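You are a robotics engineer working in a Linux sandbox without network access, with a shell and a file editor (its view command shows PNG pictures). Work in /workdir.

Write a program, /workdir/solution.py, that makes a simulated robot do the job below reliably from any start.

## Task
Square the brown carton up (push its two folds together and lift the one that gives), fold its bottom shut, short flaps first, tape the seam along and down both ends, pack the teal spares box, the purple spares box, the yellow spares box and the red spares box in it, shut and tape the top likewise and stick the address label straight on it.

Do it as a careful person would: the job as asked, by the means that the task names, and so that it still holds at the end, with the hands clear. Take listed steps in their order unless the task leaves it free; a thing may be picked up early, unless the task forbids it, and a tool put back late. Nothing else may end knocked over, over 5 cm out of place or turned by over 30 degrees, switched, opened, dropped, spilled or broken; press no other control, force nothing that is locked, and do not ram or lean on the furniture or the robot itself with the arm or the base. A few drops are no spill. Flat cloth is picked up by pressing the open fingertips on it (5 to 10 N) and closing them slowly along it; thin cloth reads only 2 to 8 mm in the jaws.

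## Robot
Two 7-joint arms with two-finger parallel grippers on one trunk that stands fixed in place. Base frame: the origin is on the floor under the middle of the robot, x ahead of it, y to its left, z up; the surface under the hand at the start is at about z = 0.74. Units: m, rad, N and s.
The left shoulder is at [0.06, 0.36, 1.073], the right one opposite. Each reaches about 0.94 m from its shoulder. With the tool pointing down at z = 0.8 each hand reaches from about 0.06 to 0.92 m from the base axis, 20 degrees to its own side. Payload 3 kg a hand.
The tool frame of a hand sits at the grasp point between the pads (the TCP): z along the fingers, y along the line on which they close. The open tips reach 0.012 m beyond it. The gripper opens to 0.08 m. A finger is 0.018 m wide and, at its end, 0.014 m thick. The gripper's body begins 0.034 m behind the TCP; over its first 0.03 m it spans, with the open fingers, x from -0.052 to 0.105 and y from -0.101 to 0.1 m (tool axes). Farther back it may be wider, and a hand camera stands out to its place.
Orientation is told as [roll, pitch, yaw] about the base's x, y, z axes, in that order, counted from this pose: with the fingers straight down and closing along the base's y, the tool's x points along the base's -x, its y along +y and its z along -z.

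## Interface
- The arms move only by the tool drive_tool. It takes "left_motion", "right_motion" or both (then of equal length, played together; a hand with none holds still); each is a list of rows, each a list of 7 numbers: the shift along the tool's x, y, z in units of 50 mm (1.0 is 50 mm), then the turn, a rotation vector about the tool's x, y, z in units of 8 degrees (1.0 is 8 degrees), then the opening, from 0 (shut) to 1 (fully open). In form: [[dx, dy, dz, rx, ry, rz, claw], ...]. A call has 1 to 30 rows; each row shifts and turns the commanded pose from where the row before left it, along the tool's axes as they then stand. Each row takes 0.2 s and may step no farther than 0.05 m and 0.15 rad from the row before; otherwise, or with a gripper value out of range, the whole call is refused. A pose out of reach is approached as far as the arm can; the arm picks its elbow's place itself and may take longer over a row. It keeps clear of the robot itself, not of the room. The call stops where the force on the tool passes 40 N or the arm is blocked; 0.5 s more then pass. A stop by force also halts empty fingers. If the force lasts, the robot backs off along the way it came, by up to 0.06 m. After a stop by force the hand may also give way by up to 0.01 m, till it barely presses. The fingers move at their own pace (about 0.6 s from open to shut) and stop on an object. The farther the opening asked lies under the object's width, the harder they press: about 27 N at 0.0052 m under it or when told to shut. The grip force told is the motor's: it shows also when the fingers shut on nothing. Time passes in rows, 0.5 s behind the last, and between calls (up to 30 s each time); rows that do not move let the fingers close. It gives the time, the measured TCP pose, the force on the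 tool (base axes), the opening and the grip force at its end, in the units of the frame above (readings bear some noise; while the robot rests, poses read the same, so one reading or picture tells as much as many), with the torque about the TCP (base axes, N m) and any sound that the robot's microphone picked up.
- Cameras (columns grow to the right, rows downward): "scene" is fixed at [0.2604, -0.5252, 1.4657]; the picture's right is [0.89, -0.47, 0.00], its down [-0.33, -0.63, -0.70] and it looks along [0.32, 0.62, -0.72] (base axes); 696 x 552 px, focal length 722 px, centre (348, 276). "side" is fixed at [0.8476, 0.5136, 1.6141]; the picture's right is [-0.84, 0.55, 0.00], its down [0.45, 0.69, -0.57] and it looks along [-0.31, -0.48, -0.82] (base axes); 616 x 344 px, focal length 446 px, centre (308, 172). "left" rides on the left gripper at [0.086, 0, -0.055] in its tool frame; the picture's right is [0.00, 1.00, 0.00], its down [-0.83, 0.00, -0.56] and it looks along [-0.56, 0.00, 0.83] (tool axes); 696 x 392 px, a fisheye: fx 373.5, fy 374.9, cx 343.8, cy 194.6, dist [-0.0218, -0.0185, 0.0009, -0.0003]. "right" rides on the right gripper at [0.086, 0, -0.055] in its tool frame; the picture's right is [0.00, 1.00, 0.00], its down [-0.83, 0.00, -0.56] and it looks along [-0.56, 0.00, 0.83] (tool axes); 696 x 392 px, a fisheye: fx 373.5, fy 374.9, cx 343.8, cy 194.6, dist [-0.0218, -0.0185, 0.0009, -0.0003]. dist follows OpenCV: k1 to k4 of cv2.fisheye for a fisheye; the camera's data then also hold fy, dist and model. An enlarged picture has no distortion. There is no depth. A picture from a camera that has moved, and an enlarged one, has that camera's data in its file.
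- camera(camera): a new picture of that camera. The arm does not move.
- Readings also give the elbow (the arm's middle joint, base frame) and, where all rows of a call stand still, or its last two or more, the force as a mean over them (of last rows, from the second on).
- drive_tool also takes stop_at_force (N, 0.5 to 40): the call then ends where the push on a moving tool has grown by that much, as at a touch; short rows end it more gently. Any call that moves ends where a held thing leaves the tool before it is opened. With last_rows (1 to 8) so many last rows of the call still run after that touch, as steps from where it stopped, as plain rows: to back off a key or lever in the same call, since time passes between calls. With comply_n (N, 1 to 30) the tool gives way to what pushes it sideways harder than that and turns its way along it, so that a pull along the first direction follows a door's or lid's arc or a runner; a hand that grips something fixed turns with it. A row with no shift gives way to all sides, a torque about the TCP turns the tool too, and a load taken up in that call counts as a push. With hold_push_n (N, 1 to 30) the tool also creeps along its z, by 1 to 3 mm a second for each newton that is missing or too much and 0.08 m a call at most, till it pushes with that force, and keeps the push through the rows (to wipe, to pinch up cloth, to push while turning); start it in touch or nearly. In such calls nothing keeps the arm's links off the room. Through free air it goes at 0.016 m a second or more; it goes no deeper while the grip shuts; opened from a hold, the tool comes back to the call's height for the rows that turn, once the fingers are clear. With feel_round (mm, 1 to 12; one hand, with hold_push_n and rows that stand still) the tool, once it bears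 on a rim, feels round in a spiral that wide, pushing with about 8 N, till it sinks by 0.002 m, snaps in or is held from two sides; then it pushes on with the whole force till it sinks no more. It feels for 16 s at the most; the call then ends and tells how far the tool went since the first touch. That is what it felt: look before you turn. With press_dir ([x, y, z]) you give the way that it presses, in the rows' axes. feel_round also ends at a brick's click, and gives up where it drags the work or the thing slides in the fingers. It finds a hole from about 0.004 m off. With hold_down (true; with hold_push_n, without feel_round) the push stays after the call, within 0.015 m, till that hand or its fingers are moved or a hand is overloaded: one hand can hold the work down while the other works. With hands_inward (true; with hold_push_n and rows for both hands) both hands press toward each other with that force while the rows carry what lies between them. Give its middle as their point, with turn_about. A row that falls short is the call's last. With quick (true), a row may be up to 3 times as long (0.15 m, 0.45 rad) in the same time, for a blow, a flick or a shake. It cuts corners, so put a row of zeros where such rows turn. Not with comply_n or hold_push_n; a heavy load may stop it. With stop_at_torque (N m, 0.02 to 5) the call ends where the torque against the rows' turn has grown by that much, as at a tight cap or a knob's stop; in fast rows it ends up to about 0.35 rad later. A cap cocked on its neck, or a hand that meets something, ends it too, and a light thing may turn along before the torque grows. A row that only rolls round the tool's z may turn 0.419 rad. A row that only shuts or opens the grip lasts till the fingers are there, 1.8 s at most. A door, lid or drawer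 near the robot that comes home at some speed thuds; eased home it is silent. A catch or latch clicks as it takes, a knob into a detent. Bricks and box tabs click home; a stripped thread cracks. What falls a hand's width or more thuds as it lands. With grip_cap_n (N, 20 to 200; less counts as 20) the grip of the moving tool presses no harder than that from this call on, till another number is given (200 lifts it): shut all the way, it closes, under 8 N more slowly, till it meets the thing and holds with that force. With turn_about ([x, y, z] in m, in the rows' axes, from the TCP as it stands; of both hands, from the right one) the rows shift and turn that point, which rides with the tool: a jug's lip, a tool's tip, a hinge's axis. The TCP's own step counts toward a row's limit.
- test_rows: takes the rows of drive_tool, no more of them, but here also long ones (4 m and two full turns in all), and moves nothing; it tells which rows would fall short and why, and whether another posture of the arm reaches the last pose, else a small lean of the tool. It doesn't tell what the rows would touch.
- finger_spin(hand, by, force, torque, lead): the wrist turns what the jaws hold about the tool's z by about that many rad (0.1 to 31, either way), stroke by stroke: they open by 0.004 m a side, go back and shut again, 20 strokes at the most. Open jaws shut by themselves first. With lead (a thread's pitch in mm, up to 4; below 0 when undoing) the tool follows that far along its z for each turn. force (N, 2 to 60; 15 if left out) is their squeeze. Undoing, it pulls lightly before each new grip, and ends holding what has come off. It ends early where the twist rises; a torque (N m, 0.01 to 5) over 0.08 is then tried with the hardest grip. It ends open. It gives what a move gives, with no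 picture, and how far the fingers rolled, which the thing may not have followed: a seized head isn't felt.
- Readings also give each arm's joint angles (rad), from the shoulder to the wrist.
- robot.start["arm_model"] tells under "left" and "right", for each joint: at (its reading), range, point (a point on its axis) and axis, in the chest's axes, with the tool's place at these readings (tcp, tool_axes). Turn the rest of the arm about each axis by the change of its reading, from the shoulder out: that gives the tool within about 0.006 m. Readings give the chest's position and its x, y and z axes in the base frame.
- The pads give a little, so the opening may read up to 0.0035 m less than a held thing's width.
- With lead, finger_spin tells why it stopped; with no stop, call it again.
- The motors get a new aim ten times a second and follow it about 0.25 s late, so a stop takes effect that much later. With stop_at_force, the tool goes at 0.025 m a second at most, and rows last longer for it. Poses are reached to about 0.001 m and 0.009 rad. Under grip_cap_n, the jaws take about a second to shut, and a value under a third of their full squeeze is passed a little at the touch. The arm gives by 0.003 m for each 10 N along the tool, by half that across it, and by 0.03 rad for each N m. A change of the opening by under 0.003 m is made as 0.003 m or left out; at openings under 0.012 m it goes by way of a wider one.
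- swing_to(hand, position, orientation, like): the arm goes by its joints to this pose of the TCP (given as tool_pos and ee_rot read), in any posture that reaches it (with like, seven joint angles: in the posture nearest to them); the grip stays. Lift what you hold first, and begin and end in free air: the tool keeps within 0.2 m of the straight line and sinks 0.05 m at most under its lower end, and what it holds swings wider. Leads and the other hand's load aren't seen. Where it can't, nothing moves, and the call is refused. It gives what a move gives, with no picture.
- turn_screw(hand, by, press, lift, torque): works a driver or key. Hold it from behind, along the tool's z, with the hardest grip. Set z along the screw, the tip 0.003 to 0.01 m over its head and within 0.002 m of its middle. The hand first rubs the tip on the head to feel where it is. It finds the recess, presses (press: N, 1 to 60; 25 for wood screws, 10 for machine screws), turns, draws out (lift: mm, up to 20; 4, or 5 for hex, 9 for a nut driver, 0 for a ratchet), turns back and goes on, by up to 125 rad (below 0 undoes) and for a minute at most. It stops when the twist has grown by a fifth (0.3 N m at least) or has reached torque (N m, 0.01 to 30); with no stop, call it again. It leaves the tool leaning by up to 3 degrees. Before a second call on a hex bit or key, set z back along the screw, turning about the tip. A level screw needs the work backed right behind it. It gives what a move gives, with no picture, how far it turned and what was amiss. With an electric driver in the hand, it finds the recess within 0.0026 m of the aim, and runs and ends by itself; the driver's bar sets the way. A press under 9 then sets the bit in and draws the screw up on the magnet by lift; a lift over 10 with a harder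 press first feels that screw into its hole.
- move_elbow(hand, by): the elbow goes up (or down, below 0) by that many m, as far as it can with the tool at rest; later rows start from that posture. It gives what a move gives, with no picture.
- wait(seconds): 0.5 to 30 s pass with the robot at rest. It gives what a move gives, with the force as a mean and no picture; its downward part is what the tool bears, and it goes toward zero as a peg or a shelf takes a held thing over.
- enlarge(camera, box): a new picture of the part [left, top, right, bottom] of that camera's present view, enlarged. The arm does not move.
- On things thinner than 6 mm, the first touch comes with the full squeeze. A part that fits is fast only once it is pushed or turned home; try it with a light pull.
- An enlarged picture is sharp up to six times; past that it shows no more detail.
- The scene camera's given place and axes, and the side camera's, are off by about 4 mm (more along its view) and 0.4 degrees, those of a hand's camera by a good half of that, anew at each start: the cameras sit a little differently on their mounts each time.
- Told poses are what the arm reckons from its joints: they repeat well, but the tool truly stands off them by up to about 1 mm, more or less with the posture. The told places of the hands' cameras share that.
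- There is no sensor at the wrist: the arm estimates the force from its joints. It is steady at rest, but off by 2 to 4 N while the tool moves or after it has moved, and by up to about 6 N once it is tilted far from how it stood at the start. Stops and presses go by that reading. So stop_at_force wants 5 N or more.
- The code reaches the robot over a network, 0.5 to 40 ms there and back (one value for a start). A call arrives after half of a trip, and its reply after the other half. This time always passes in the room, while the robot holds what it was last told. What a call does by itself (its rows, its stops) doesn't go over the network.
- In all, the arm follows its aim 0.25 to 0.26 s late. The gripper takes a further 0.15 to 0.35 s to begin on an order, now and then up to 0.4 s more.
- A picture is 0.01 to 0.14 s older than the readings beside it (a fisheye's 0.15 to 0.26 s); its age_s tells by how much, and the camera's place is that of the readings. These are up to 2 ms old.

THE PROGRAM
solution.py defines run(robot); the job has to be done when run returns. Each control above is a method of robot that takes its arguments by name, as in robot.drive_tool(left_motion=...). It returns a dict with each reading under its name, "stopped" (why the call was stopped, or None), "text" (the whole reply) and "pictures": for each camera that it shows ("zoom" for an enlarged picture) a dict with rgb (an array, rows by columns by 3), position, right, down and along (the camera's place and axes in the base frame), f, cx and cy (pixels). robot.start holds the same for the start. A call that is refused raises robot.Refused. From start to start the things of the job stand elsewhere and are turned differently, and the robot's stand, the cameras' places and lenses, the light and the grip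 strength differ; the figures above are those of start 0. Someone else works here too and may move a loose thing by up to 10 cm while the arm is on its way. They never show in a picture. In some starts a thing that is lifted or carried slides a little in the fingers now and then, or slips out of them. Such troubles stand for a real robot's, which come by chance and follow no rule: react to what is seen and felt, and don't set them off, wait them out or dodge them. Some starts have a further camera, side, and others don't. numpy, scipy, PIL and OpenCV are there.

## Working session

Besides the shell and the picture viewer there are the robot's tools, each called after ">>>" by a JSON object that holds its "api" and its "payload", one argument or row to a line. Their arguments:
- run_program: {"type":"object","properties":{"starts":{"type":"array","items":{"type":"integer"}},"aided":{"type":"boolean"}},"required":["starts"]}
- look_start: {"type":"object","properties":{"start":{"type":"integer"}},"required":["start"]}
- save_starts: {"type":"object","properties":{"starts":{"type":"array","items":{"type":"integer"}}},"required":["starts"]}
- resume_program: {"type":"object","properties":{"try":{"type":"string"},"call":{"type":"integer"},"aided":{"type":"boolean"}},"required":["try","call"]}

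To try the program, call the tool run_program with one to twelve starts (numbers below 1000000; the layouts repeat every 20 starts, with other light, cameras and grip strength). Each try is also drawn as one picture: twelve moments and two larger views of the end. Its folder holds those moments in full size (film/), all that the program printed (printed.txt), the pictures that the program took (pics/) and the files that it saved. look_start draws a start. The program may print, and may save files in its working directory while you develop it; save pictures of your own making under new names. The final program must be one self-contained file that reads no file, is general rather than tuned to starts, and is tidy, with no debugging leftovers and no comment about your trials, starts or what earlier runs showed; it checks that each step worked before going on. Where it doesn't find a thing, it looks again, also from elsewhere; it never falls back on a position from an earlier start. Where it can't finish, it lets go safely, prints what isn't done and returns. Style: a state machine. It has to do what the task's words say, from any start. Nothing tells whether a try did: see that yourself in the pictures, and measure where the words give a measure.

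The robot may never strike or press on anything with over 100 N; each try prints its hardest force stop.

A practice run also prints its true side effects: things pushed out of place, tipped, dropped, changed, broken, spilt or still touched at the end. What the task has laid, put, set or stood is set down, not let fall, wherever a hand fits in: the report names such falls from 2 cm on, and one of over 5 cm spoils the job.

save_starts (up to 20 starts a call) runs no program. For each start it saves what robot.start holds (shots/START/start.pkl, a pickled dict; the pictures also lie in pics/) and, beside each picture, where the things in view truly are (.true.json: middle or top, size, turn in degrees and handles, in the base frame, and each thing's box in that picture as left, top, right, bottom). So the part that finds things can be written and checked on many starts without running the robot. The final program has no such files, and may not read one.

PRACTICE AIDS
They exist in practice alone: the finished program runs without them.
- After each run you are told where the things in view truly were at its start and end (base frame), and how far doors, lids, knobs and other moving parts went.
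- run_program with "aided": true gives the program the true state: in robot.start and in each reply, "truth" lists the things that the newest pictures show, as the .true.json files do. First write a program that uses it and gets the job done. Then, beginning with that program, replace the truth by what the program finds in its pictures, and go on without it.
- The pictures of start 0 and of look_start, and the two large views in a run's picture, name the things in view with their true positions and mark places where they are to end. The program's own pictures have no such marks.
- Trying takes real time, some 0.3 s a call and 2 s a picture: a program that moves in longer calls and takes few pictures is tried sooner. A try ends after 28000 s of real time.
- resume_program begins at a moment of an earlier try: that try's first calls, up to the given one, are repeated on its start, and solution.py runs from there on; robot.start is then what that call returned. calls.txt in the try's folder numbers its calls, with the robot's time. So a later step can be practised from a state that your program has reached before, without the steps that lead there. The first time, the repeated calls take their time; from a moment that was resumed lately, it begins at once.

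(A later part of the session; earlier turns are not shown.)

View /workdir/v/m.png

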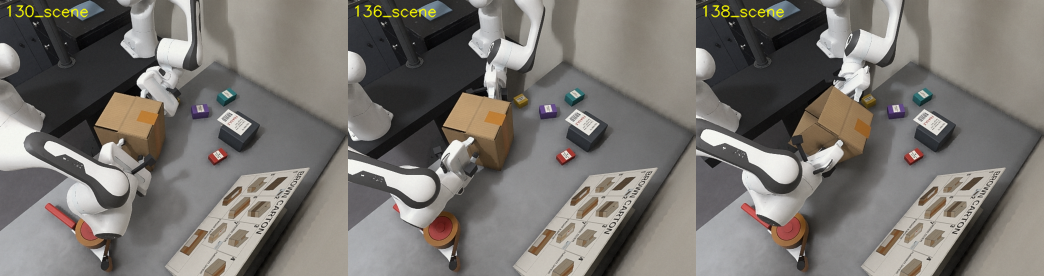

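```bash
cd /workdir; ls; ls dev; cat dev/lib0.py dev/lib.py
```

```text
dev
pics
runs
shots
solution.py
start0
v
L
__pycache__
exp.py
k1.py
kin.py
lay.py
lib.py
lib0.py
m.py
meas1.py
montage.py
steps.py
import numpy as np, cv2, json, pickle
from scipy.spatial.transform import Rotation as Rot
R0 = np.diag([-1.0, 1.0, -1.0])
def rpy2R(e): return Rot.from_euler('xyz', e).as_matrix() @ R0
def R2rpy(R): return Rot.from_matrix(R @ R0).as_euler('xyz')
def Rz(a): return Rot.from_euler('z', a).as_matrix()
def Ry(a): return Rot.from_euler('y', a).as_matrix()
def Rx(a): return Rot.from_euler('x', a).as_matrix()
D = np.pi/180
class Bot:
    def __init__(s, robot):
        s.r = robot; s.last = robot.start
        s.grip = {h: min(1.0, s.last[h+'_grip_width']/0.08) for h in ('left','right')}
    def pose(s, h): return np.array(s.last[h+'_tool_pos']), rpy2R(s.last[h+'_ee_rot'])
    def rows(s, h, wps, step=0.045, ang=0.14):
        p, R = s.pose(h); out=[]
        for (q, Q, g) in wps:
            q = p if q is None else np.array(q, float); Q = R if Q is None else Q
            if g is not None: s.grip[h]=g
            rv = Rot.from_matrix(R.T@Q).as_rotvec()
            n = max(1, int(np.ceil(np.linalg.norm(q-p)/step)), int(np.ceil(np.linalg.norm(rv)/ang)))
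            d = (q-p)/n; dR = Rot.from_rotvec(rv/n).as_matrix()
            for i in range(n):
                out.append([*(R.T@d/0.05), *(rv/n/(8*D)), s.grip[h]]); R = R@dR
            p = q; R = Q
        return [[float(x) for x in r] for r in out]
    def go(s, h, p=None, R=None, g=None, step=0.045, ang=0.14, **kw):
        rows = s.rows(h, [(p,R,g)], step, ang)
        for i in range(0,len(rows),30):
            s.last = s.r.drive_tool(**{h+'_motion': rows[i:i+30]}, **kw)
            if s.last['stopped']: print('STOP', s.last['stopped']); break
        return s.last
CAM_T = np.array([0.086,0,-0.055])
def cam_pose(target, dist, yaw, pitch, off=-12*D):
    """tool pose so that the camera looks at target (off: target this far above picture centre)"""
    R = Rz(yaw)@Ry(pitch)@R0
    a = 34.3*D+off
    d = R@np.array([-np.sin(a),0,np.cos(a)])
    return np.array(target)-dist*d-R@CAM_T, R
def proj(pic, P):
    P=np.asarray(P,float); q=P-np.array(pic['position'])
    x,y,z=q@np.array(pic['right']),q@np.array(pic['down']),q@np.array(pic['along'])
    if pic.get('model')=='fisheye':
        r=np.hypot(x,y); th=np.arctan2(r,z); k=pic['dist']
        td=th*(1+k[0]*th**2+k[1]*th**4+k[2]*th**6+k[3]*th**8); s=td/np.maximum(r,1e-9)
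        return np.stack([pic['f']*x*s+pic['cx'],pic['fy']*y*s+pic['cy']],-1)
    return np.stack([pic['f']*x/z+pic['cx'],pic.get('fy',pic['f'])*y/z+pic['cy']],-1)
def ray(pic, uv):
    uv=np.asarray(uv,float); x=(uv[...,0]-pic['cx'])/pic['f']; y=(uv[...,1]-pic['cy'])/pic.get('fy',pic['f'])
    if pic.get('model')=='fisheye':
        td=np.hypot(x,y); th=td.copy(); k=pic['dist']
        for _ in range(8): th=td/(1+k[0]*th**2+k[1]*th**4+k[2]*th**6+k[3]*th**8)
        s=np.sin(th)/np.maximum(td,1e-9); x,y,z=x*s,y*s,np.cos(th)
    else: z=np.ones_like(x)
    d=x[...,None]*np.array(pic['right'])+y[...,None]*np.array(pic['down'])+z[...,None]*np.array(pic['along'])
    return d/np.linalg.norm(d,axis=-1,keepdims=True)
def onplane(pic, uv, z):
    d=ray(pic,uv); p=np.array(pic['position']); return p+d*((z-p[2])/d[...,2])[...,None]
def loadpic(f):
    p=json.load(open(f[:-4]+'.json')); p['rgb']=cv2.imread(f)[...,::-1].copy(); return p
def zoom(robot, h, P, w):
    pic=robot.camera(camera=h)['pictures'][h]
    u,v=proj(pic,P); H,W=pic['rgb'].shape[:2]; hh=w*H/W
    l=np.clip(u-w/2,0,W-w); t=np.clip(v-hh/2,0,H-hh)
    return robot.enlarge(camera=h, box=[int(l),int(t),int(l+w),int(t+hh)])
import sys; sys.path.insert(0,'/workdir/dev')
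import numpy as np, cv2, json, pickle, time
from scipy.spatial.transform import Rotation as Rot
from lib0 import R0,rpy2R,R2rpy,Rx,Ry,Rz,D,cam_pose,proj,ray,onplane,loadpic,CAM_T
np.set_printoptions(precision=4,suppress=True,linewidth=200)
A=lambda *a: np.array(a,float)
HANDS=('left','right')
def axis_rot(ax,a): ax=np.asarray(ax,float); return Rot.from_rotvec(ax/np.linalg.norm(ax)*a).as_matrix()
def frame(z,x=None,y=None):
    z=np.asarray(z,float); z=z/np.linalg.norm(z)
    if x is not None:
        x=np.asarray(x,float); x=x-z*(x@z); x/=np.linalg.norm(x); y=np.cross(z,x)
    else:
        y=np.asarray(y,float); y=y-z*(y@z); y/=np.linalg.norm(y); x=np.cross(y,z)
    return np.stack([x,y,z],1)
import os
_log=open('log.txt','a',buffering=1) if '/runs/' in os.getcwd() else sys.stdout
import builtins
def print(*a,**k): builtins.print(*a,file=_log,**k)
class Halt(Exception): pass
class Bot:
    strict=True; trace=()
    def __init__(s, robot):
        s.r = robot; s.last = robot.start; s.T={}; s.pics=dict(robot.start.get('pictures') or {})
        s.grip = {h: (1.0 if s.last[h+'_grip_width']>0.078 else 0.0 if s.last[h+'_gripper_force']>5 else s.last[h+'_grip_width']/0.08) for h in HANDS}
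        s.cmd = {h: s.pose(h) for h in HANDS}; s.note(s.last); s.n=0
    def note(s,r):
        s.last=r if 'time' in r else s.last
        s.fresh=set(); s.heard=getattr(s,'heard',[])+[l[7:] for l in r.get('text','').split('\n') if l.startswith('heard')]
        for t in r.get('truth') or []: s.T[t['name']]=t; s.fresh.add(t['name'])
        return r
    def pose(s, h): return np.array(s.last[h+'_tool_pos']), rpy2R(s.last[h+'_ee_rot'])
    def F(s,h): return np.array(s.last[h+'_force'])
    def move(s, left=None, right=None, step=0.04, ang=0.12, hold=0, base='cmd', **kw):
        """waypoints: lists of (p,R,g); same count for both hands"""
        W={h:(w if isinstance(w,list) else [w]) for h,w in (('left',left),('right',right)) if w is not None}
        cur={h:(s.pose(h) if base=='meas' else s.cmd[h]) for h in W}; rows={h:[] for h in W}
        for k in range(max(len(w) for w in W.values())):
            seg={}; n=1
            for h in W:
                w=W[h][min(k,len(W[h])-1)]; w=tuple(w)+(None,)*(3-len(w))
                p,R=cur[h]; q=p if w[0] is None else np.array(w[0],float); Q=R if w[1] is None else w[1]
                if w[2] is not None: s.grip[h]=w[2]
                rv=Rot.from_matrix(R.T@Q).as_rotvec(); seg[h]=(q,Q,rv)
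                n=max(n,int(np.ceil(np.linalg.norm(q-p)/step-1e-6)),int(np.ceil(np.linalg.norm(rv)/ang-1e-6)))
            for h in W:
                p,R=cur[h]; q,Q,rv=seg[h]; d=(q-p)/n; dR=Rot.from_rotvec(rv/n).as_matrix()
                for i in range(n):
                    rows[h].append([float(x) for x in (*(R.T@d/0.05),*(rv/n/(8*D)),s.grip[h])]); R=R@dR
                cur[h]=(q,Q)
        for h in W: rows[h]+= [[0,0,0,0,0,0,float(s.grip[h])]]*hold
        N=len(next(iter(rows.values())))
        for i in range(0,N,30):
            s.note(s.r.drive_tool(**{h+'_motion':rows[h][i:i+30] for h in W},**kw)); s.n+=1
            if s.trace: print('   call',s.n,' '.join(f"{h[0]} p={np.round(s.last[h+'_tool_pos'],2).tolist()} el={np.round(s.last[h+'_elbow'],2).tolist()} q={np.round(s.last[h+'_joint angles'],1).tolist()}".replace(', ',' ') for h in s.trace))
            if 'out of reach' in s.last['text']:
                print('REACH',[l for l in s.last['text'].split('\n') if 'out of reach' in l])
                for h in W: cur[h]=s.pose(h)
                if s.strict: s.pic('scene'); raise Halt()
                break
            if s.last['stopped']:
                print('STOP',s.last['stopped'][:90])
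                for h in W: cur[h]=s.pose(h)
                if ('limit' in s.last['stopped'] or 'blocked' in s.last['stopped']) and s.strict: s.pic('scene'); raise Halt()
                break
        for h in W: s.cmd[h]=cur[h]
        for h in W:
            e=np.linalg.norm(s.pose(h)[0]-cur[h][0]); a=np.linalg.norm(Rot.from_matrix(s.pose(h)[1].T@cur[h][1]).as_rotvec())
            if e>0.008 or a>0.06: print(f'  off {h} {e:.3f} {a:.2f}',[l for l in s.last['text'].split('\n') if ':' not in l or 'short' in l or 'sound' in l])
        return s.last
    def go(s,h,p=None,R=None,g=None,**kw): return s.move(**{h:(p,R,g)},**kw)
    def swing(s,h,p,R,like=None):
        kw={} if like is None else dict(like=[float(x) for x in like])
        s.note(s.r.swing_to(hand=h,position=[float(x) for x in p],orientation=[float(x) for x in R2rpy(R)],**kw)); s.cmd[h]=(np.array(p),R); s.n+=1
    def elbow(s,h,by): s.n+=1; s.note(s.r.move_elbow(hand=h,by=by)); print('   elbow',h,s.last[h+'_elbow'],np.round(s.last[h+'_joint angles'],1),s.last['text'].split('\n')[0][:150])
    def wait(s,t): s.n+=1; return s.note(s.r.wait(seconds=t))
    def pic(s,c):
        s.n+=1; r=s.r.camera(camera=c); s.note(r); s.pics[c]=r['pictures'][c]; return s.pics[c]
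    def zoom(s,c,P,w):
        p=s.pics[c] if c in('scene','side') and c in s.pics else s.pic(c)
        u,v=proj(p,P); H,W=p['rgb'].shape[:2]; w=min(w,H)
        l=np.clip(u-w/2,0,W-w); t=np.clip(v-w/2,0,H-w); s.n+=1
        return s.r.enlarge(camera=c,box=[int(l),int(t),int(l+w),int(t+w)])['pictures']['zoom']
    def ang(s):
        o=[]
        for n in ['right wall','left wall','back wall']+[f'{a} {b} flap' for b in('bottom','top') for a in ('left','right','front','back')]:
            k='brown carton '+n; t=s.T.get(k)
            o.append(''.join(w[0] for w in n.split()[:2])+('='+f"{t['now']:.4g}" if t and k in s.fresh else '?'))
        c=s.T.get('brown carton')
        return ' '.join(o)+(f" C={c['centre']} yaw {c['yaw']} tilt {c['tilt']}" if c else '')
    def show(s,tag,hands=HANDS,carton=True):
        L=s.last
        print(f"[{s.n}|{L['time']:.0f}s] {tag}:",' '.join(f"{h[0].upper()} {np.round(L[h+'_tool_pos'],3).tolist()} F={L[h+'_force']}".replace(', ',' ') for h in hands), ('| '+s.ang()) if carton else '',s.sounds())

    def sounds(s): h=s.heard; s.heard=[]; return h or ''
```

```bash
cd /workdir; cat dev/steps.py; cat dev/exp.py
```

```text
from lib import *
def carton_frame(b):
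    c=b.T['brown carton']; C=A(*c['centre']); C[2]=0.74; Q=Rz((c['yaw']+90)*D)
    return (lambda x,y,z: C+Q@A(x,y,z)),Q
def wall(b):
    for n in ('left','right'):
        if f'brown carton {n} wall' in b.fresh: return b.T[f'brown carton {n} wall']['now']
    return 180-b.T['brown carton back wall']['now']
ROLLER=A(0.141,-0.050,0.0); BLADE=A(0.130,-0.0245,0); HANDLE_Y=-0.017
def gun_frame(b):
    t=b.T['red tape gun']; G=A(*t['centre']); return G,Rz(t['yaw']*D)
def gunstate(b):
    t=b.T['red tape gun']; p,R=b.pose('right')
    return f"gun{'' if 'red tape gun' in b.fresh else '(stale)'} c={np.round(R.T@(A(*t['centre'])-p)*1000)} F={b.F('right')} T={b.last['right_wrist_torque']}"
EDGE=A(0.009,0,0.012)
def diamond(W,Q,a,be,yB,g=0.6,drop=0.0):
    """both tool poses for wall angle a, roll be (deg), lower corner at yB"""
    pre=np.interp(a,[2,8,20,40,70],[0.013,0.011,0.004,0.002,0.001]); t=0.0035
    al,ar=be*D,(a-be)*D
    zB=t*max(np.cos(al),np.cos(ar))
    out=[]
    for s,l,own,oth,d in ((1,0.22,al,ar,0.002),(-1,0.16,ar,al,0.007+drop)):
        lean=np.clip(oth/D-28,0,52)
        R=Q@Rx(-s*lean*D)@Rz(s*90*D)@R0
        y=yB+s*(l*np.cos(own)+t*np.sin(max(own,oth))-pre); z=zB+l*np.sin(own)
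        out.append((W(0,y,z)-R@(EDGE-A(0,0,d)),R,g))
    return out
def roll(a): return np.interp(a,[0,16,60,180],[0,0,30,90])
def square(b,amax,ret=90,dwell=0):
    W,Q=carton_frame(b); g=0.6
    l,r=diamond(W,Q,2,0,-0.11)
    def st(tag): print(tag,b.F('left'),b.F('right'),'ang',wall(b),b.T['brown carton']['centre'],b.T['brown carton']['tilt'],b.T['brown carton']['yaw'])
    b.move(left=[(W(0,0.13,0.1),l[1],g),(W(0,0.13,0.02),),(W(0,0.121,0.0135),)],right=[(W(0,-0.29,0.1),r[1],g),(W(0,-0.29,0.025),),(W(0,-0.282,0.0145),)])
    b.move(left=l,right=r,step=0.003,hold=1)
    yB=lambda a: np.interp(a,[2,30,130],[-0.11,-0.11,-0.13])
    drop=lambda a: np.interp(a,[30,90],[0,0.003])
    def run(P,tag): b.move(left=[p[0] for p in P],right=[p[1] for p in P],hold=2); st(tag)
    for a0,a1,n in ((2,20,12),(20,amax,26)):
        run([diamond(W,Q,a,roll(a),yB(a),drop=drop(a)) for a in np.linspace(a0,a1,n+1)[1:]],f'arc {a1}')
    if dwell: b.wait(dwell); st('dwell')
    b.pic('scene')
    run([diamond(W,Q,a,roll(a),yB(amax),drop=0.003) for a in np.linspace(amax,100,int((amax-100)/4)+2)[1:]],'back')
    run([diamond(W,Q,np.interp(u,[0,1],[100,ret]),np.interp(u,[0,1],[50,9]),np.interp(u,[0,1],[yB(amax),-0.18]),drop=0.003) for u in np.linspace(0,1,16)[1:]],'down')
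    b.pic('scene')
    b.move(left=(b.cmd['left'][0]+Q@A(0,0.02,-0.004),),step=0.004,hold=2); st('left off')
    b.move(left=(b.cmd['left'][0]+Q@A(0,0.05,0.1),),right=(b.cmd['right'][0]+Q@A(0,-0.05,0.03),),step=0.01,hold=2); st('right off')
    b.wait(10); st('10 s'); b.pic('scene')

def square2(b,amax=131,dwell=45):
    W,Q=carton_frame(b); g=0.6
    l,r=diamond(W,Q,2,0,-0.11)
    def st(tag): print(tag,b.F('left'),b.F('right'),'ang',wall(b),b.T['brown carton']['centre'],b.T['brown carton']['tilt'],b.T['brown carton']['yaw'])
    b.move(left=[(W(0,0.13,0.1),l[1],g),(W(0,0.13,0.02),),(W(0,0.121,0.0135),)],right=[(W(0,-0.29,0.1),r[1],g),(W(0,-0.29,0.025),),(W(0,-0.282,0.0145),)])
    b.move(left=l,right=r,step=0.003,hold=1)
    yB=lambda a: np.interp(a,[2,40,70,130],[-0.11,-0.11,-0.085,0.01])
    drop=lambda a: np.interp(a,[60,131],[0,0.003])
    def run(P,tag): b.move(left=[p[0] for p in P],right=[p[1] for p in P],hold=2); st(tag)
    for a0,a1,n in ((2,20,12),(20,amax,26)):
        run([diamond(W,Q,a,roll(a),yB(a),drop=drop(a)) for a in np.linspace(a0,a1,n+1)[1:]],f'arc {a1}')
    while dwell>0: b.wait(min(dwell,30)); dwell-=30
    P=[]
    for u in np.linspace(0,1,26)[1:]:
        a=np.interp(u,[0,0.4,1],[amax,108,93]); ar=np.interp(u,[0,0.4,1],[amax/2,45,12])
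        P.append(diamond(W,Q,a,a-ar,0.01,drop=0.003))
    run(P,'down')
    b.pic('scene')
    yF=0.01-0.006
    Rl=b.cmd['left'][1]
    b.move(right=(b.cmd['right'][0]+Q@A(0,-0.04,0),),left=(W(0,yF-0.002,0.2225)-Rl@EDGE,),step=0.004,hold=2); st('off')
    b.move(left=[(W(0,yF+0.015,0.226)-Rl@EDGE,),(W(0,yF+0.015,0.205)-Rl@EDGE,)],hold=1); st('unhooked')
    P=W(0,yF-0.082,0.125)
    l0,r0=wall_grip(W(0,yF-0.082,0.19),Q,0.095,0,0.6); l,_=wall_grip(P,Q,0.092,-45*D); _,r=wall_grip(P,Q,0.10,-45*D)
    _,r0=wall_grip(W(0,yF-0.082,0.11),Q,0.11,0,0.6)
    b.move(left=[l0,l],right=[r0,r],step=0.02,hold=2); st('ready')
    b.pic('scene'); b.show('sq')
    return P,Q

TAU=12*D
def wall_grip(P,Q,half,swing,g=1.0):
    """both poses with the fingertips on walls at P +- half along Q's y"""
    out=[]
    for s in (1,-1):
        R=Q@Ry(swing)@frame(A(0,-s*np.cos(TAU),-np.sin(TAU)),x=A(0,0,1))
        out.append((P+Q@A(0,s*half,0)-R@EDGE,R,g))
    return out
def carton_mid(b):
    """middle and axes of the tube from truth of walls"""
    T=b.T; f=A(*T['brown carton']['centre'])
    k='brown carton back wall'; return (f+A(*T[k]['centre']))/2
def turn(b,P,yaw,s0,P1,yaw1=0.0,lift=0.06,pre=0.0035,approach=True):
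    Q=Rz(yaw); s0=s0*D
    if approach:
        l,r=wall_grip(P,Q,0.082+0.03,s0)
        b.move(left=[(l[0]+A(0,0.02,0.04),l[1],1.0),l],right=[(r[0]+A(0,-0.02,0.04),r[1],1.0),r])
    l,r=wall_grip(P,Q,0.082+0.004,s0); b.move(left=l,right=r,step=0.01,hold=2); b.show('near')
    l,r=wall_grip(P,Q,0.082-pre,s0); b.move(left=l,right=r,step=0.002,hold=2); b.show('squeezed'); b.pic('scene')
    top=max(P[2],P1[2])+lift; L=[]
    Pa=A(P[0],P[1],top); Pb=A(P1[0],P1[1],top)
    L.append(wall_grip(Pa,Q,0.082-pre,s0))
    for u in np.linspace(0,1,16)[1:]: L.append(wall_grip(Pa+(Pb-Pa)*u,Rz(yaw+(yaw1-yaw)*u),0.082-pre,s0+u*90*D))
    L.append(wall_grip(P1+A(0,0,0.006),Rz(yaw1),0.082-pre,s0+90*D))
    b.move(left=[p[0] for p in L],right=[p[1] for p in L],step=0.015,hold=2); b.show('turned'); b.pic('scene')
    l,r=wall_grip(P1,Rz(yaw1),0.082-pre,s0+90*D); b.move(left=l,right=r,step=0.002,hold=2); b.show('down')
    l,r=wall_grip(P1,Rz(yaw1),0.082+0.03,s0+90*D); b.move(left=l,right=r,step=0.008,hold=1); b.show('off'); b.pic('scene')

def lean_R(Q,s,lean): return Q@Rx(-s*lean*D)@Rz(s*90*D)@R0
def flap_pose(H,out,th,r,R,side,gap=0.0,g=0.0):
    """fingertip on a flap hinged at H, folded inward by th (deg); side +1: on its outer face"""
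    th=th*D; Z=A(0,0,1); u=Z*np.cos(th)-out*np.sin(th); m=side*(out*np.cos(th)+Z*np.sin(th))
    h=0.009*abs(m@R[:,0])+(0.014+0.04*g)*abs(m@R[:,1])
    return (H+r*u+(0.00175+h+gap)*m-0.012*R[:,2],R,g)
def both(b,f,seq,**kw):
    L=[f(1,*a) for a in seq]; Rr=[f(-1,*a) for a in seq]; return b.move(left=L,right=Rr,**kw)
def up(b,dz,dy=0.0,**kw): b.move(left=(b.cmd['left'][0]+A(0,dy,dz),),right=(b.cmd['right'][0]+A(0,-dy,dz),),**kw)
def spread_long(b,C,Q,to=-100,dwell=3):
    """C: middle of the carton at the height of the long flaps' hinges"""
    f=lambda s,th,r,gap: flap_pose(C+Q@A(0,s*0.082,0),Q@A(0,s,0),th,r,lean_R(Q,s,42),-1,gap)
    g=lambda s,th,r,gap,dz: (f(s,th,r,gap)[0]+A(0,0,dz),)+f(s,th,r,gap)[1:]
    both(b,g,[(0,0.06,0.012,0.06)]); both(b,f,[(0,0.062,0.02)]+[(t,0.055,0) for t in np.linspace(-10,to,10)],step=0.015,hold=2); b.show('spread')
    b.wait(dwell); both(b,f,[(t,0.06,0.004) for t in np.linspace(to,-10,4)],step=0.02); up(b,0.05,hold=2); b.show('spread, free')
def fold_short(b,C,Q,to=130,dwell=20):
    f=lambda s,th,r,gap: flap_pose(C+Q@A(s*0.112,0,-0.004),Q@A(s,0,0),th,r,Q@Ry((6 if s>0 else -18)*D)@R0,1,gap)
    g=lambda s,th,r,gap,dz: (f(s,th,r,gap)[0]+A(0,0,dz),)+f(s,th,r,gap)[1:]
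    both(b,lambda s:(C+Q@A(s*0.14,s*0.10,0.12),f(s,0,0.06,0)[1],0),[()]); both(b,g,[(0,0.06,0.015,0.05),(0,0.06,0.015,0)]); b.pic('scene')
    both(b,f,[(t,np.interp(t,[0,90,130],[0.06,0.05,0.04]),0) for t in np.linspace(0,to,14)],step=0.012,hold=2); b.show('short in'); b.pic('scene')
    b.wait(dwell); b.show('dwell'); up(b,0.06,step=0.01,hold=2); b.show('short free'); b.wait(10); b.show('10 s')

def fold_long(b,C,Q,dwell=20,th0=-35,to=92):
    def f(s,th,r,gap): return flap_pose(C+Q@A(0,s*0.082,0),Q@A(0,s,0),th,r,lean_R(Q,s,np.interp(th,[-40,0,90],[65,55,48])),1,gap)
    both(b,lambda s:(C+Q@A(0,s*0.17,0.13),f(s,0,0.06,0)[1],0),[()])
    both(b,lambda s:(f(s,th0,0.06,0.005)[0]+Q@A(0,s*0.04,0.01),f(s,th0,0.06,0)[1],0),[()]); both(b,f,[(th0,0.065,0.005)]); b.pic('scene')
    rr=lambda t: np.interp(t,[th0,0,90],[0.065,0.055,0.05])
    both(b,f,[(t,rr(t),0) for t in np.linspace(th0,45,12)],step=0.012,hold=2); b.show('long 45'); b.pic('scene')
    both(b,f,[(t,rr(t),0) for t in np.linspace(50,to,7)],step=0.012,hold=2); b.show('long in'); b.pic('scene')
    b.wait(dwell); b.show('dwell'); up(b,0.06,0.03,step=0.01,hold=2); b.show('long free'); b.wait(10); b.show('10 s')

def out_R(Q,s,lean,yaw=90): return Q@Rx(-s*lean*D)@Rz(-s*yaw*D)@R0
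def spread2(b,C,Q,to=-30):
    f=lambda s,th,r,gap: flap_pose(C+Q@A(0,s*0.082,0),Q@A(0,s,0),th,r,out_R(Q,s,15),-1,gap,1.0)
    g=lambda s,th,r,gap,dz: (f(s,th,r,gap)[0]+A(0,0,dz),)+f(s,th,r,gap)[1:]
    both(b,g,[(0,0.06,0.01,0.05)]); both(b,f,[(0,0.062,0.012)]+[(t,0.06,0) for t in np.linspace(-10,to,3)],step=0.01,hold=3); b.show('spread')
    both(b,f,[(-5,0.062,0.004)],step=0.02); up(b,0.05,hold=2); b.show('spread, free')
def short2(b,C,Q,to=132,dwell=20):
    RR=lambda s: Q@Ry((4 if s>0 else -10)*D)@Rz((-123 if s>0 else 57)*D)@R0
    f=lambda s,th,r,gap: flap_pose(C+Q@A(s*0.112,0,-0.004),Q@A(s,0,0),th,r,RR(s),1,gap)
    g=lambda s,th,r,gap,dz: (f(s,th,r,gap)[0]+A(0,0,dz),)+f(s,th,r,gap)[1:]
    both(b,lambda s:(C+Q@A(s*0.14,s*0.09,0.12),RR(s),0),[()]); both(b,g,[(0,0.06,0.012,0.05),(0,0.06,0.012,0)]); b.pic('scene')
    both(b,f,[(t,np.interp(t,[0,90,130],[0.06,0.05,0.04]),0) for t in np.linspace(0,to,14)],step=0.012,hold=2); b.show('short in'); b.pic('scene')
    b.wait(dwell); up(b,0.04,step=0.01); both(b,lambda s:(C+Q@A(s*0.1,0,0.11),),[()]);b.show('short free')
def long2(b,C,Q,dwell=20,th0=-20,to=112):
    def f(s,th,r,gap): return flap_pose(C+Q@A(0,s*0.082,0),Q@A(0,s,0),th,r,out_R(Q,s,np.interp(th,[0,90],[35,28])),1,gap,1.0)
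    both(b,lambda s:(C+Q@A(s*0.08,s*0.12,0.12),),[()])
    both(b,lambda s:(C+Q@A(0,s*0.14,0.11),f(s,th0,0.06,0)[1],1.0),[()])
    both(b,f,[(th0,0.065,0.012)]); b.pic('scene')
    rr=lambda t: np.interp(t,[th0,0,90],[0.065,0.058,0.05])
    both(b,f,[(t,rr(t),0) for t in np.linspace(th0,45,10)],step=0.012,hold=2); b.show('long 45'); b.pic('scene')
    both(b,f,[(t,rr(t),0) for t in np.linspace(50,90,7)],step=0.012,hold=2); b.show('long 90')
    both(b,f,[(t,rr(t),0) for t in np.linspace(95,to,4)],step=0.012,hold=2); b.show('long in'); b.pic('scene')
    b.wait(dwell); b.show('dwell'); up(b,0.08,0.01,step=0.01,hold=2); b.show('long free'); b.wait(10); b.show('10 s')

def short3(b,C,Q,to=150,dwell=20):
    RR=lambda s: Q@Ry((4 if s>0 else -10)*D)@Rz((-123 if s>0 else 57)*D)@R0
    f=lambda s,th,r,gap: flap_pose(C+Q@A(s*0.112,0,-0.004),Q@A(s,0,0),th,r,RR(s),1,gap)
    g=lambda s,th,r,gap,dz: (f(s,th,r,gap)[0]+A(0,0,dz),)+f(s,th,r,gap)[1:]
    rr=lambda t: np.interp(t,[0,90,130,160],[0.06,0.05,0.04,0.036])
    def arc(a,c): both(b,f,[(t,rr(t),0) for t in np.linspace(a,c,int(abs(c-a)/10)+2)[1:]],step=0.012,hold=2); b.show(f'at {c}')
    both(b,lambda s:(C+Q@A(s*0.14,s*0.09,0.12),RR(s),0),[()]); both(b,g,[(0,0.06,0.012,0.05),(0,0.06,0.012,0)])
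    arc(0,to); b.wait(dwell); arc(to,70); up(b,0.08)
    b.go('right',C+Q@A(-0.1,-0.15,0.13)); b.elbow('right',0.2); b.elbow('left',0.2)
def long3(b,C,Q,dwell=20,th0=-20,to=91):
    def f(s,th,r,gap): return flap_pose(C+Q@A(0,s*0.082,0),Q@A(0,s,0),th,r,out_R(Q,s,np.interp(th,[0,90],[35,28])),1,gap,1.0)
    b.go('left',C+Q@A(0.08,0.12,0.13))
    both(b,lambda s:(C+Q@A(0,s*0.14,0.11),f(s,th0,0.06,0)[1],1.0),[()])
    rr=lambda t: np.interp(t,[th0,0,90],[0.065,0.058,0.05])
    both(b,f,[(th0,0.065,0.012)]+[(t,rr(t),0) for t in np.linspace(th0,to,16)],step=0.012,hold=2); b.show('long in')
    b.wait(dwell); up(b,0.08,0.01,step=0.01,hold=2); b.show('long free')
GRIP=A(-0.06,-0.017,0)
def gun_pose(P,phi,Q=np.eye(3)):
    phi=phi*D; gx=Q@A(np.sin(phi),0,-np.cos(phi)); gy=Q@A(np.cos(phi),0,np.sin(phi)); gz=np.cross(gx,gy)
    d=ROLLER-GRIP
    return (P-d[0]*gx-d[1]*gy,np.stack([-gx,gy,-gz],1),0)
def take_gun(b):
    G,Qg=gun_frame(b); R=Qg@R0; p=G+Qg@GRIP
    b.move(right=[(p+A(0,0,0.25),R,0.7)]); b.elbow('right',0.2)
    b.move(right=[(p+A(0,0,0.03),)]); b.move(right=[(p,)],step=0.01,hold=1); b.move(right=[(p,R,0)],hold=4); print(gunstate(b))
    b.move(right=[(p+A(0,0,0.05),)],step=0.015); b.move(right=[(p+A(0,0,0.3),)]); return p,R
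def roller_now(b):
    p,R=b.pose('right'); d=ROLLER-GRIP; return p-d[0]*R[:,0]+d[1]*R[:,1]
def gs(b,tag):
    t=b.T.get('red tape gun'); p,R=b.pose('right'); c=b.T['brown carton']
    print(f"[{b.n}] {tag} roller={np.round(roller_now(b),4).tolist()} F={b.last['right_force']} T={b.last['right_wrist_torque']} w={b.last['right_grip_width']} LF={b.last['left_force']} C={c['centre']}",(np.round(R.T@(A(*t['centre'])-p)*1000).tolist() if 'red tape gun' in b.fresh else ''),b.sounds())

def standing(b,top):
    t=b.T['brown carton inside']; yaw=(t['yaw']+90)%180-90
    return A(t['top'][0],t['top'][1],top),Rz(yaw*D)
def close_flaps(b,top,spread=True):
    C,Q=standing(b,top)
    both(b,lambda s:(C+Q@A(0,s*0.17,0.15),Q@Rx(-s*15*D)@R0),[()])
    both(b,lambda s:(C+Q@A(0,s*0.12,0.15),out_R(Q,s,15)),[()])
    if spread: spread2(b,C,Q)
    short3(b,C,Q); C,Q=standing(b,top); long3(b,C,Q); up(b,0.05,0.08)
def tape(b,top):
    C,Q=standing(b,top); r=0.0125; hw=0.1138
    W=lambda x,y,z: C+Q@A(x,y,z)
    R=Q@Ry(-10*D)@R0
    b.move(left=[(W(-0.03,0.02,0.12),R,0.7)])
    b.move(left=[(W(-0.03,0,0.06),),(W(-0.03,0,0.011),)],step=0.01,hold=2); b.show('hold')
    def go(pts,tag,step=0.008): b.move(right=[gun_pose(W(x,0,z),phi,Q) for x,z,phi in pts],step=step,ang=0.06,hold=2); gs(b,tag)
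    b.move(right=[gun_pose(W(0.15,-0.2,0.0),0,Q),gun_pose(W(0.15,0,-0.03),-5,Q)])
    go([(hw+r+0.008,-0.055,-5),(hw+r-0.007,-0.055,-5)],'far',0.004)
    arc=lambda a,d: (np.cos(a*D)*(r-d),np.sin(a*D)*(r-d))
    go([(hw+r-0.007,0,-5)]+[(hw+arc(a,d)[0],arc(a,d)[1],-5) for a,d in((30,0.006),(60,0.004),(90,0.003))]+[(0.075,r-0.003,-5)],'over')
    Rl=lean_R(Q,1,48)
    b.move(left=[(W(-0.04,0,0.05),),(W(-0.04,0.12,0.08),),(W(0,0.1,0.05),Rl,1.0)]); b.move(left=[(W(0,0.06,-0.003)-Rl@A(-0.009,0,0.012),)],step=0.01,hold=2); b.show('left on')
    go([(0,r-0.003,10),(-0.06,r-0.003,35),(-hw,r-0.003,52)],'top')
    go([(-hw+arc(a,d)[0],arc(a,d)[1],52) for a,d in((120,0.003),(150,0.004),(180,0.005))]+[(-hw-r+0.005,-0.055,52)],'down')
    return W,Q,go
def gun_pose_blade(Pb,phi,Q):
    d=BLADE-ROLLER; a=phi*D
    return gun_pose(Pb-Q@A(d[0]*np.sin(a)+d[1]*np.cos(a),0,-d[0]*np.cos(a)+d[1]*np.sin(a)),phi,Q)
def inspect(b,C,Q,ends=(-1,1),h='left'):
    W=lambda x,y,z: C+Q@A(x,y,z); yaw=np.arctan2(Q[1,0],Q[0,0]); sg=1 if h=='left' else -1
    b.go(h,b.cmd[h][0]+A(0,0,0.1)); b.go(h,W(0,sg*0.1,0.15),Q@R0)
    for e in ends:
        p,R=cam_pose(W(e*0.114,0,-0.03),0.22,yaw+sg*(-160 if e>0 else -20)*D,-12*D,0)
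        b.move(**{h:[(W(0,sg*0.05,0.15),Q@Rz(-sg*(90 if e>0 else 20)*D)@R0),(A(p[0],p[1],C[2]+0.13),R),(p,R)]},hold=1); b.pic(h)
        b.go(h,A(p[0],p[1],C[2]+0.13))
    b.move(**{h:[(W(0,sg*0.05,0.15),Q@Rz(-sg*90*D)@R0),(W(0,sg*0.2,0.15),Q@R0)]})
def roller_push(b,n,T0):
    """push on the roller along n, from the change of wrist torque"""
    p,R=b.pose('right'); a=np.cross(roller_now(b)-p,n); return (A(*b.last['right_wrist_torque'])-T0)@a/(a@a)
def tape2(b,C,Q,PH=62,FAR=-8):
    r=0.0125; hw=0.1138; W=lambda x,y,z: C+Q@A(x,y,z); X=Q@A(1,0,0)
    R=Q@Ry(-10*D)@R0
    b.move(left=[(W(-0.03,0,0.006),R,0.7)],step=0.004,hold=2); b.show('hold')
    def go(pts,tag,step=0.008): b.move(right=[gun_pose(W(x,0,z),phi,Q) for x,z,phi in pts],step=step,ang=0.06,hold=2); gs(b,tag)
    b.move(right=[gun_pose(W(0.06,-0.18,0.04),10,Q),gun_pose(W(0.15,-0.05,0.03),0,Q),gun_pose(W(0.15,0,-0.03),FAR,Q)])
    zs=-0.06; go([(hw+r+0.006,zs,FAR)],'before'); T0=A(*b.last['right_wrist_torque']); d=0.008
    for i in range(4):
        go([(hw+r-d,zs,FAR)],'far',0.004); f=roller_push(b,X,T0); print('   push',d,f)
        if f>5.5: break
        d+=min(0.004,(6.5-f)/600)
    arc=lambda a,d: (np.cos(a*D)*(r-d),np.sin(a*D)*(r-d))
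    go([(hw+r-d,-0.03,FAR)],'up'); print('   push',roller_push(b,X,T0))
    t=0.006
    go([(hw+r-d,-0.002,FAR)]+[(hw+arc(a,e)[0],arc(a,e)[1],FAR) for a,e in((30,d*0.8),(60,d*0.5),(90,t))]+[(0.07,r-t,FAR)],'over')
    Rl=out_R(Q,1,27); L=W(0,0.06,0)-Rl@A(0.009,0,0.012)
    b.move(left=[(W(-0.05,0,0.05),),(W(-0.04,0.12,0.08),),(L+A(0,0,0.03),Rl,1.0)]); b.move(left=[(L+A(0,0,-0.008),)],step=0.008,hold=2); b.show('left on')
    go([(0,r-t,15)],'top'); go([(-0.06,r-t,42)],'top'); go([(-hw+0.01,r-t,PH)],'top')
    go([(-hw-0.004,r-0.004,PH),(-hw-0.011,0.005,PH),(-hw-r-0.001,-0.004,PH)],'corner'); T0=A(*b.last['right_wrist_torque'])
    e=0.006
    for i in range(3):
        go([(-hw-r+e,-0.008,PH)],'near',0.004); f=roller_push(b,-X,T0); print('   push',e,f)
        if f>5: break
        e+=min(0.004,(6-f)/800)
    go([(-hw-r+e,-0.03,PH)],'down')
    go([(-hw-r+e,-0.06,PH)],'down')
    for phi in (50,44,40,36): go([(-hw-r+e-0.002,-0.06,phi)],phi)
    go([(-hw-r-0.02,-0.06,36),(-hw-r-0.04,-0.04,36)],'off')
    b.go('right',b.cmd['right'][0]+A(0,0,0.1))
def gun_back(b,p,R):
    b.move(right=[(A(0.45,-0.35,1.08),R),(p+A(0,0,0.2),),(p+A(0,0,0.02),)]); b.move(right=[(p+A(0,0,0.001),)],step=0.005,hold=2); gs(b,'down')
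    b.move(right=[(None,None,0.8)],hold=3); b.move(right=[(p+A(0,0,0.25),)])
def side_grip(M,Q,turned,off,half,swing,tau=12*D,g=1.0):
    B=Q@Ry(turned); out=[]
    for s in (1,-1):
        R=B@Ry(swing)@frame(A(0,-s*np.cos(tau),-np.sin(tau)),x=A(0,0,1))
        out.append((M+B@A(off[0],s*half,off[1])-R@EDGE,R,g))
    return out
def tip(b,M0,y0,M1,y1,edge,off,swing,tau=12*D,pre=0.004):
    """quarter turn, near side up. M: walls' middle; edge: (x,z) of the lowest edge"""
    H=0.08375; G=lambda M,y,t,h: side_grip(M,Rz(y),t,off,h,swing*D,tau)
    def run(L,**kw): b.move(left=[p[0] for p in L],right=[p[1] for p in L],**kw)
    run([G(M0+A(0,0,0.06),y0,0,H+0.025),G(M0,y0,0,H+0.025)]); run([G(M0,y0,0,H+0.003)],step=0.01)
    run([G(M0,y0,0,H-pre)],step=0.002,hold=2); b.show('squeezed'); b.pic('scene')
    L=[]
    for u in np.linspace(0,1,19):
        t=u*90*D; M=M0+(M1-M0)*u; M[2]=0.74+0.01+edge[0]*np.sin(t)-edge[1]*np.cos(t)
        L.append(G(M,y0+(y1-y0)*u,t,H-pre))
    run(L,step=0.015,hold=1); b.show('turned')
    run([G(M1,y1,90*D,H-pre)],step=0.003,hold=2); b.show('down'); b.pic('scene')
    run([G(M1,y1,90*D,H+0.025),G(M1+A(0,0,0.06),y1,90*D,H+0.03)],step=0.012,hold=1); b.show('off')
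def mid(b):
    for c in ('scene','side'):
        if 'brown carton back wall' in b.fresh: break
        b.pic(c)
    f=A(*b.T['brown carton']['centre']); k=A(*b.T['brown carton back wall']['centre']); d=f-k
    return (f+k)/2,np.arctan2(-d[0],d[1])
SIZE={'teal':(0.05,0.075,0.04),'purple':(0.046,0.07,0.042),'yellow':(0.048,0.048,0.032),'red':(0.04,0.065,0.025)}
def pack(b,name,C,Q,side,yb,floor,tilt=6*D,yt=0.021):
    t=b.T[name+' spares box']; B=A(*t['centre']); h=SIZE[name][2]
    yaw=t['yaw']*D+np.pi/2; step=np.pi/2 if name=='yellow' else np.pi
    yaw=(yaw+step/2)%step-step/2
    hand=lambda yaw: Rz(yaw)@Ry(-tilt)@R0 if False else Rz(yaw)@Ry(tilt)@R0
    R=hand(yaw); fwd=Rz(yaw)@A(1,0,0); p=B-fwd*(yb-yt); p[2]=0.74+h-0.002
    b.move(left=[(A(p[0],p[1],1.0),R,1.0),(p+A(0,0,0.03),)]); b.move(left=[(p,)],step=0.015); b.move(left=[(p,R,0)],hold=4); print(name,b.last['left_grip_width'])
    y2=np.arctan2(Q[1,0],Q[0,0])+side*np.pi/2; R2=hand(y2); q=C+Q@A(0,side*yt,0); q[2]=max(floor+h-0.002+0.001,0.797)
    b.move(left=[(A(p[0],p[1],1.0),),((A(p[0],p[1],1.0)+A(q[0],q[1],1.0))/2,hand((yaw+y2)/2)),(A(q[0],q[1],1.0),R2)],hold=1)
    b.move(left=[(A(q[0],q[1],0.87),)],step=0.02); b.move(left=[(q,)],step=0.008,hold=2); b.show('in',('left',)); b.pic('scene')
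    b.move(left=[(q,R2,(SIZE[name][0]+0.012)/0.08)],hold=3); b.move(left=[(A(q[0],q[1],1.0),)],step=0.02,hold=1); b.pic('left'); print(b.T[name+' spares box'],b.T['brown carton']['centre'],b.sounds())
from steps import *
def main(b):
    M,y=mid(b); y=27.5*D; Q=Rz(y); P=A(0.535,-0.09,0)
    b.move(left=[(M+Q@A(0,0.16,0.2),Q@Rx(-30*D)@Rz(60*D)@R0)],right=[(M+Q@A(0,-0.16,0.2),Q@Rx(30*D)@Rz(-60*D)@R0,1.0)])
    tip(b,M,y,P+A(0,0,0.854),27*D,(0.114,-0.1305),(-0.045,0),-35)
    M,_=mid(b)
    l,r=side_grip(M+A(0,0,0.06),Rz(27*D),0,(-0.037,0.045),0.11,-15*D); b.move(left=l,right=r)
    tip(b,M,27*D,P+A(0,0,0.7945),27*D,(0.054,-0.114),(-0.035,0.045),-90,15*D)
    M,_=mid(b); print(M,b.T['brown carton inside']); Q=Rz(27*D); C=A(M[0],M[1],0.845)
    both(b,lambda s:(C+Q@A(0.04,s*0.15,0.16),Q@Rx(-s*35*D)@Rz(s*70*D)@R0),[()])
    b.elbow('left',0.2); b.elbow('right',0.2)
    both(b,lambda s:(C+Q@A(0,s*0.17,0.15),Q@Rx(-s*15*D)@R0),[()])
    both(b,lambda s:(C+Q@A(0,s*0.12,0.15),out_R(Q,s,15)),[()])
    spread2(b,C,Q,-38)
    b.go('right',A(0.45,-0.4,1.05),Q@R0); b.go('left',b.cmd['left'][0]+A(0,0.05,0.05),Q@R0)
    for name,side,yb,floor in (('teal',-1,0.040,0.747),('purple',1,0.042,0.747),('red',-1,0.038,0.787),('yellow',1,0.035,0.789)):
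        pack(b,name,C,Q,side,yb,floor)
```

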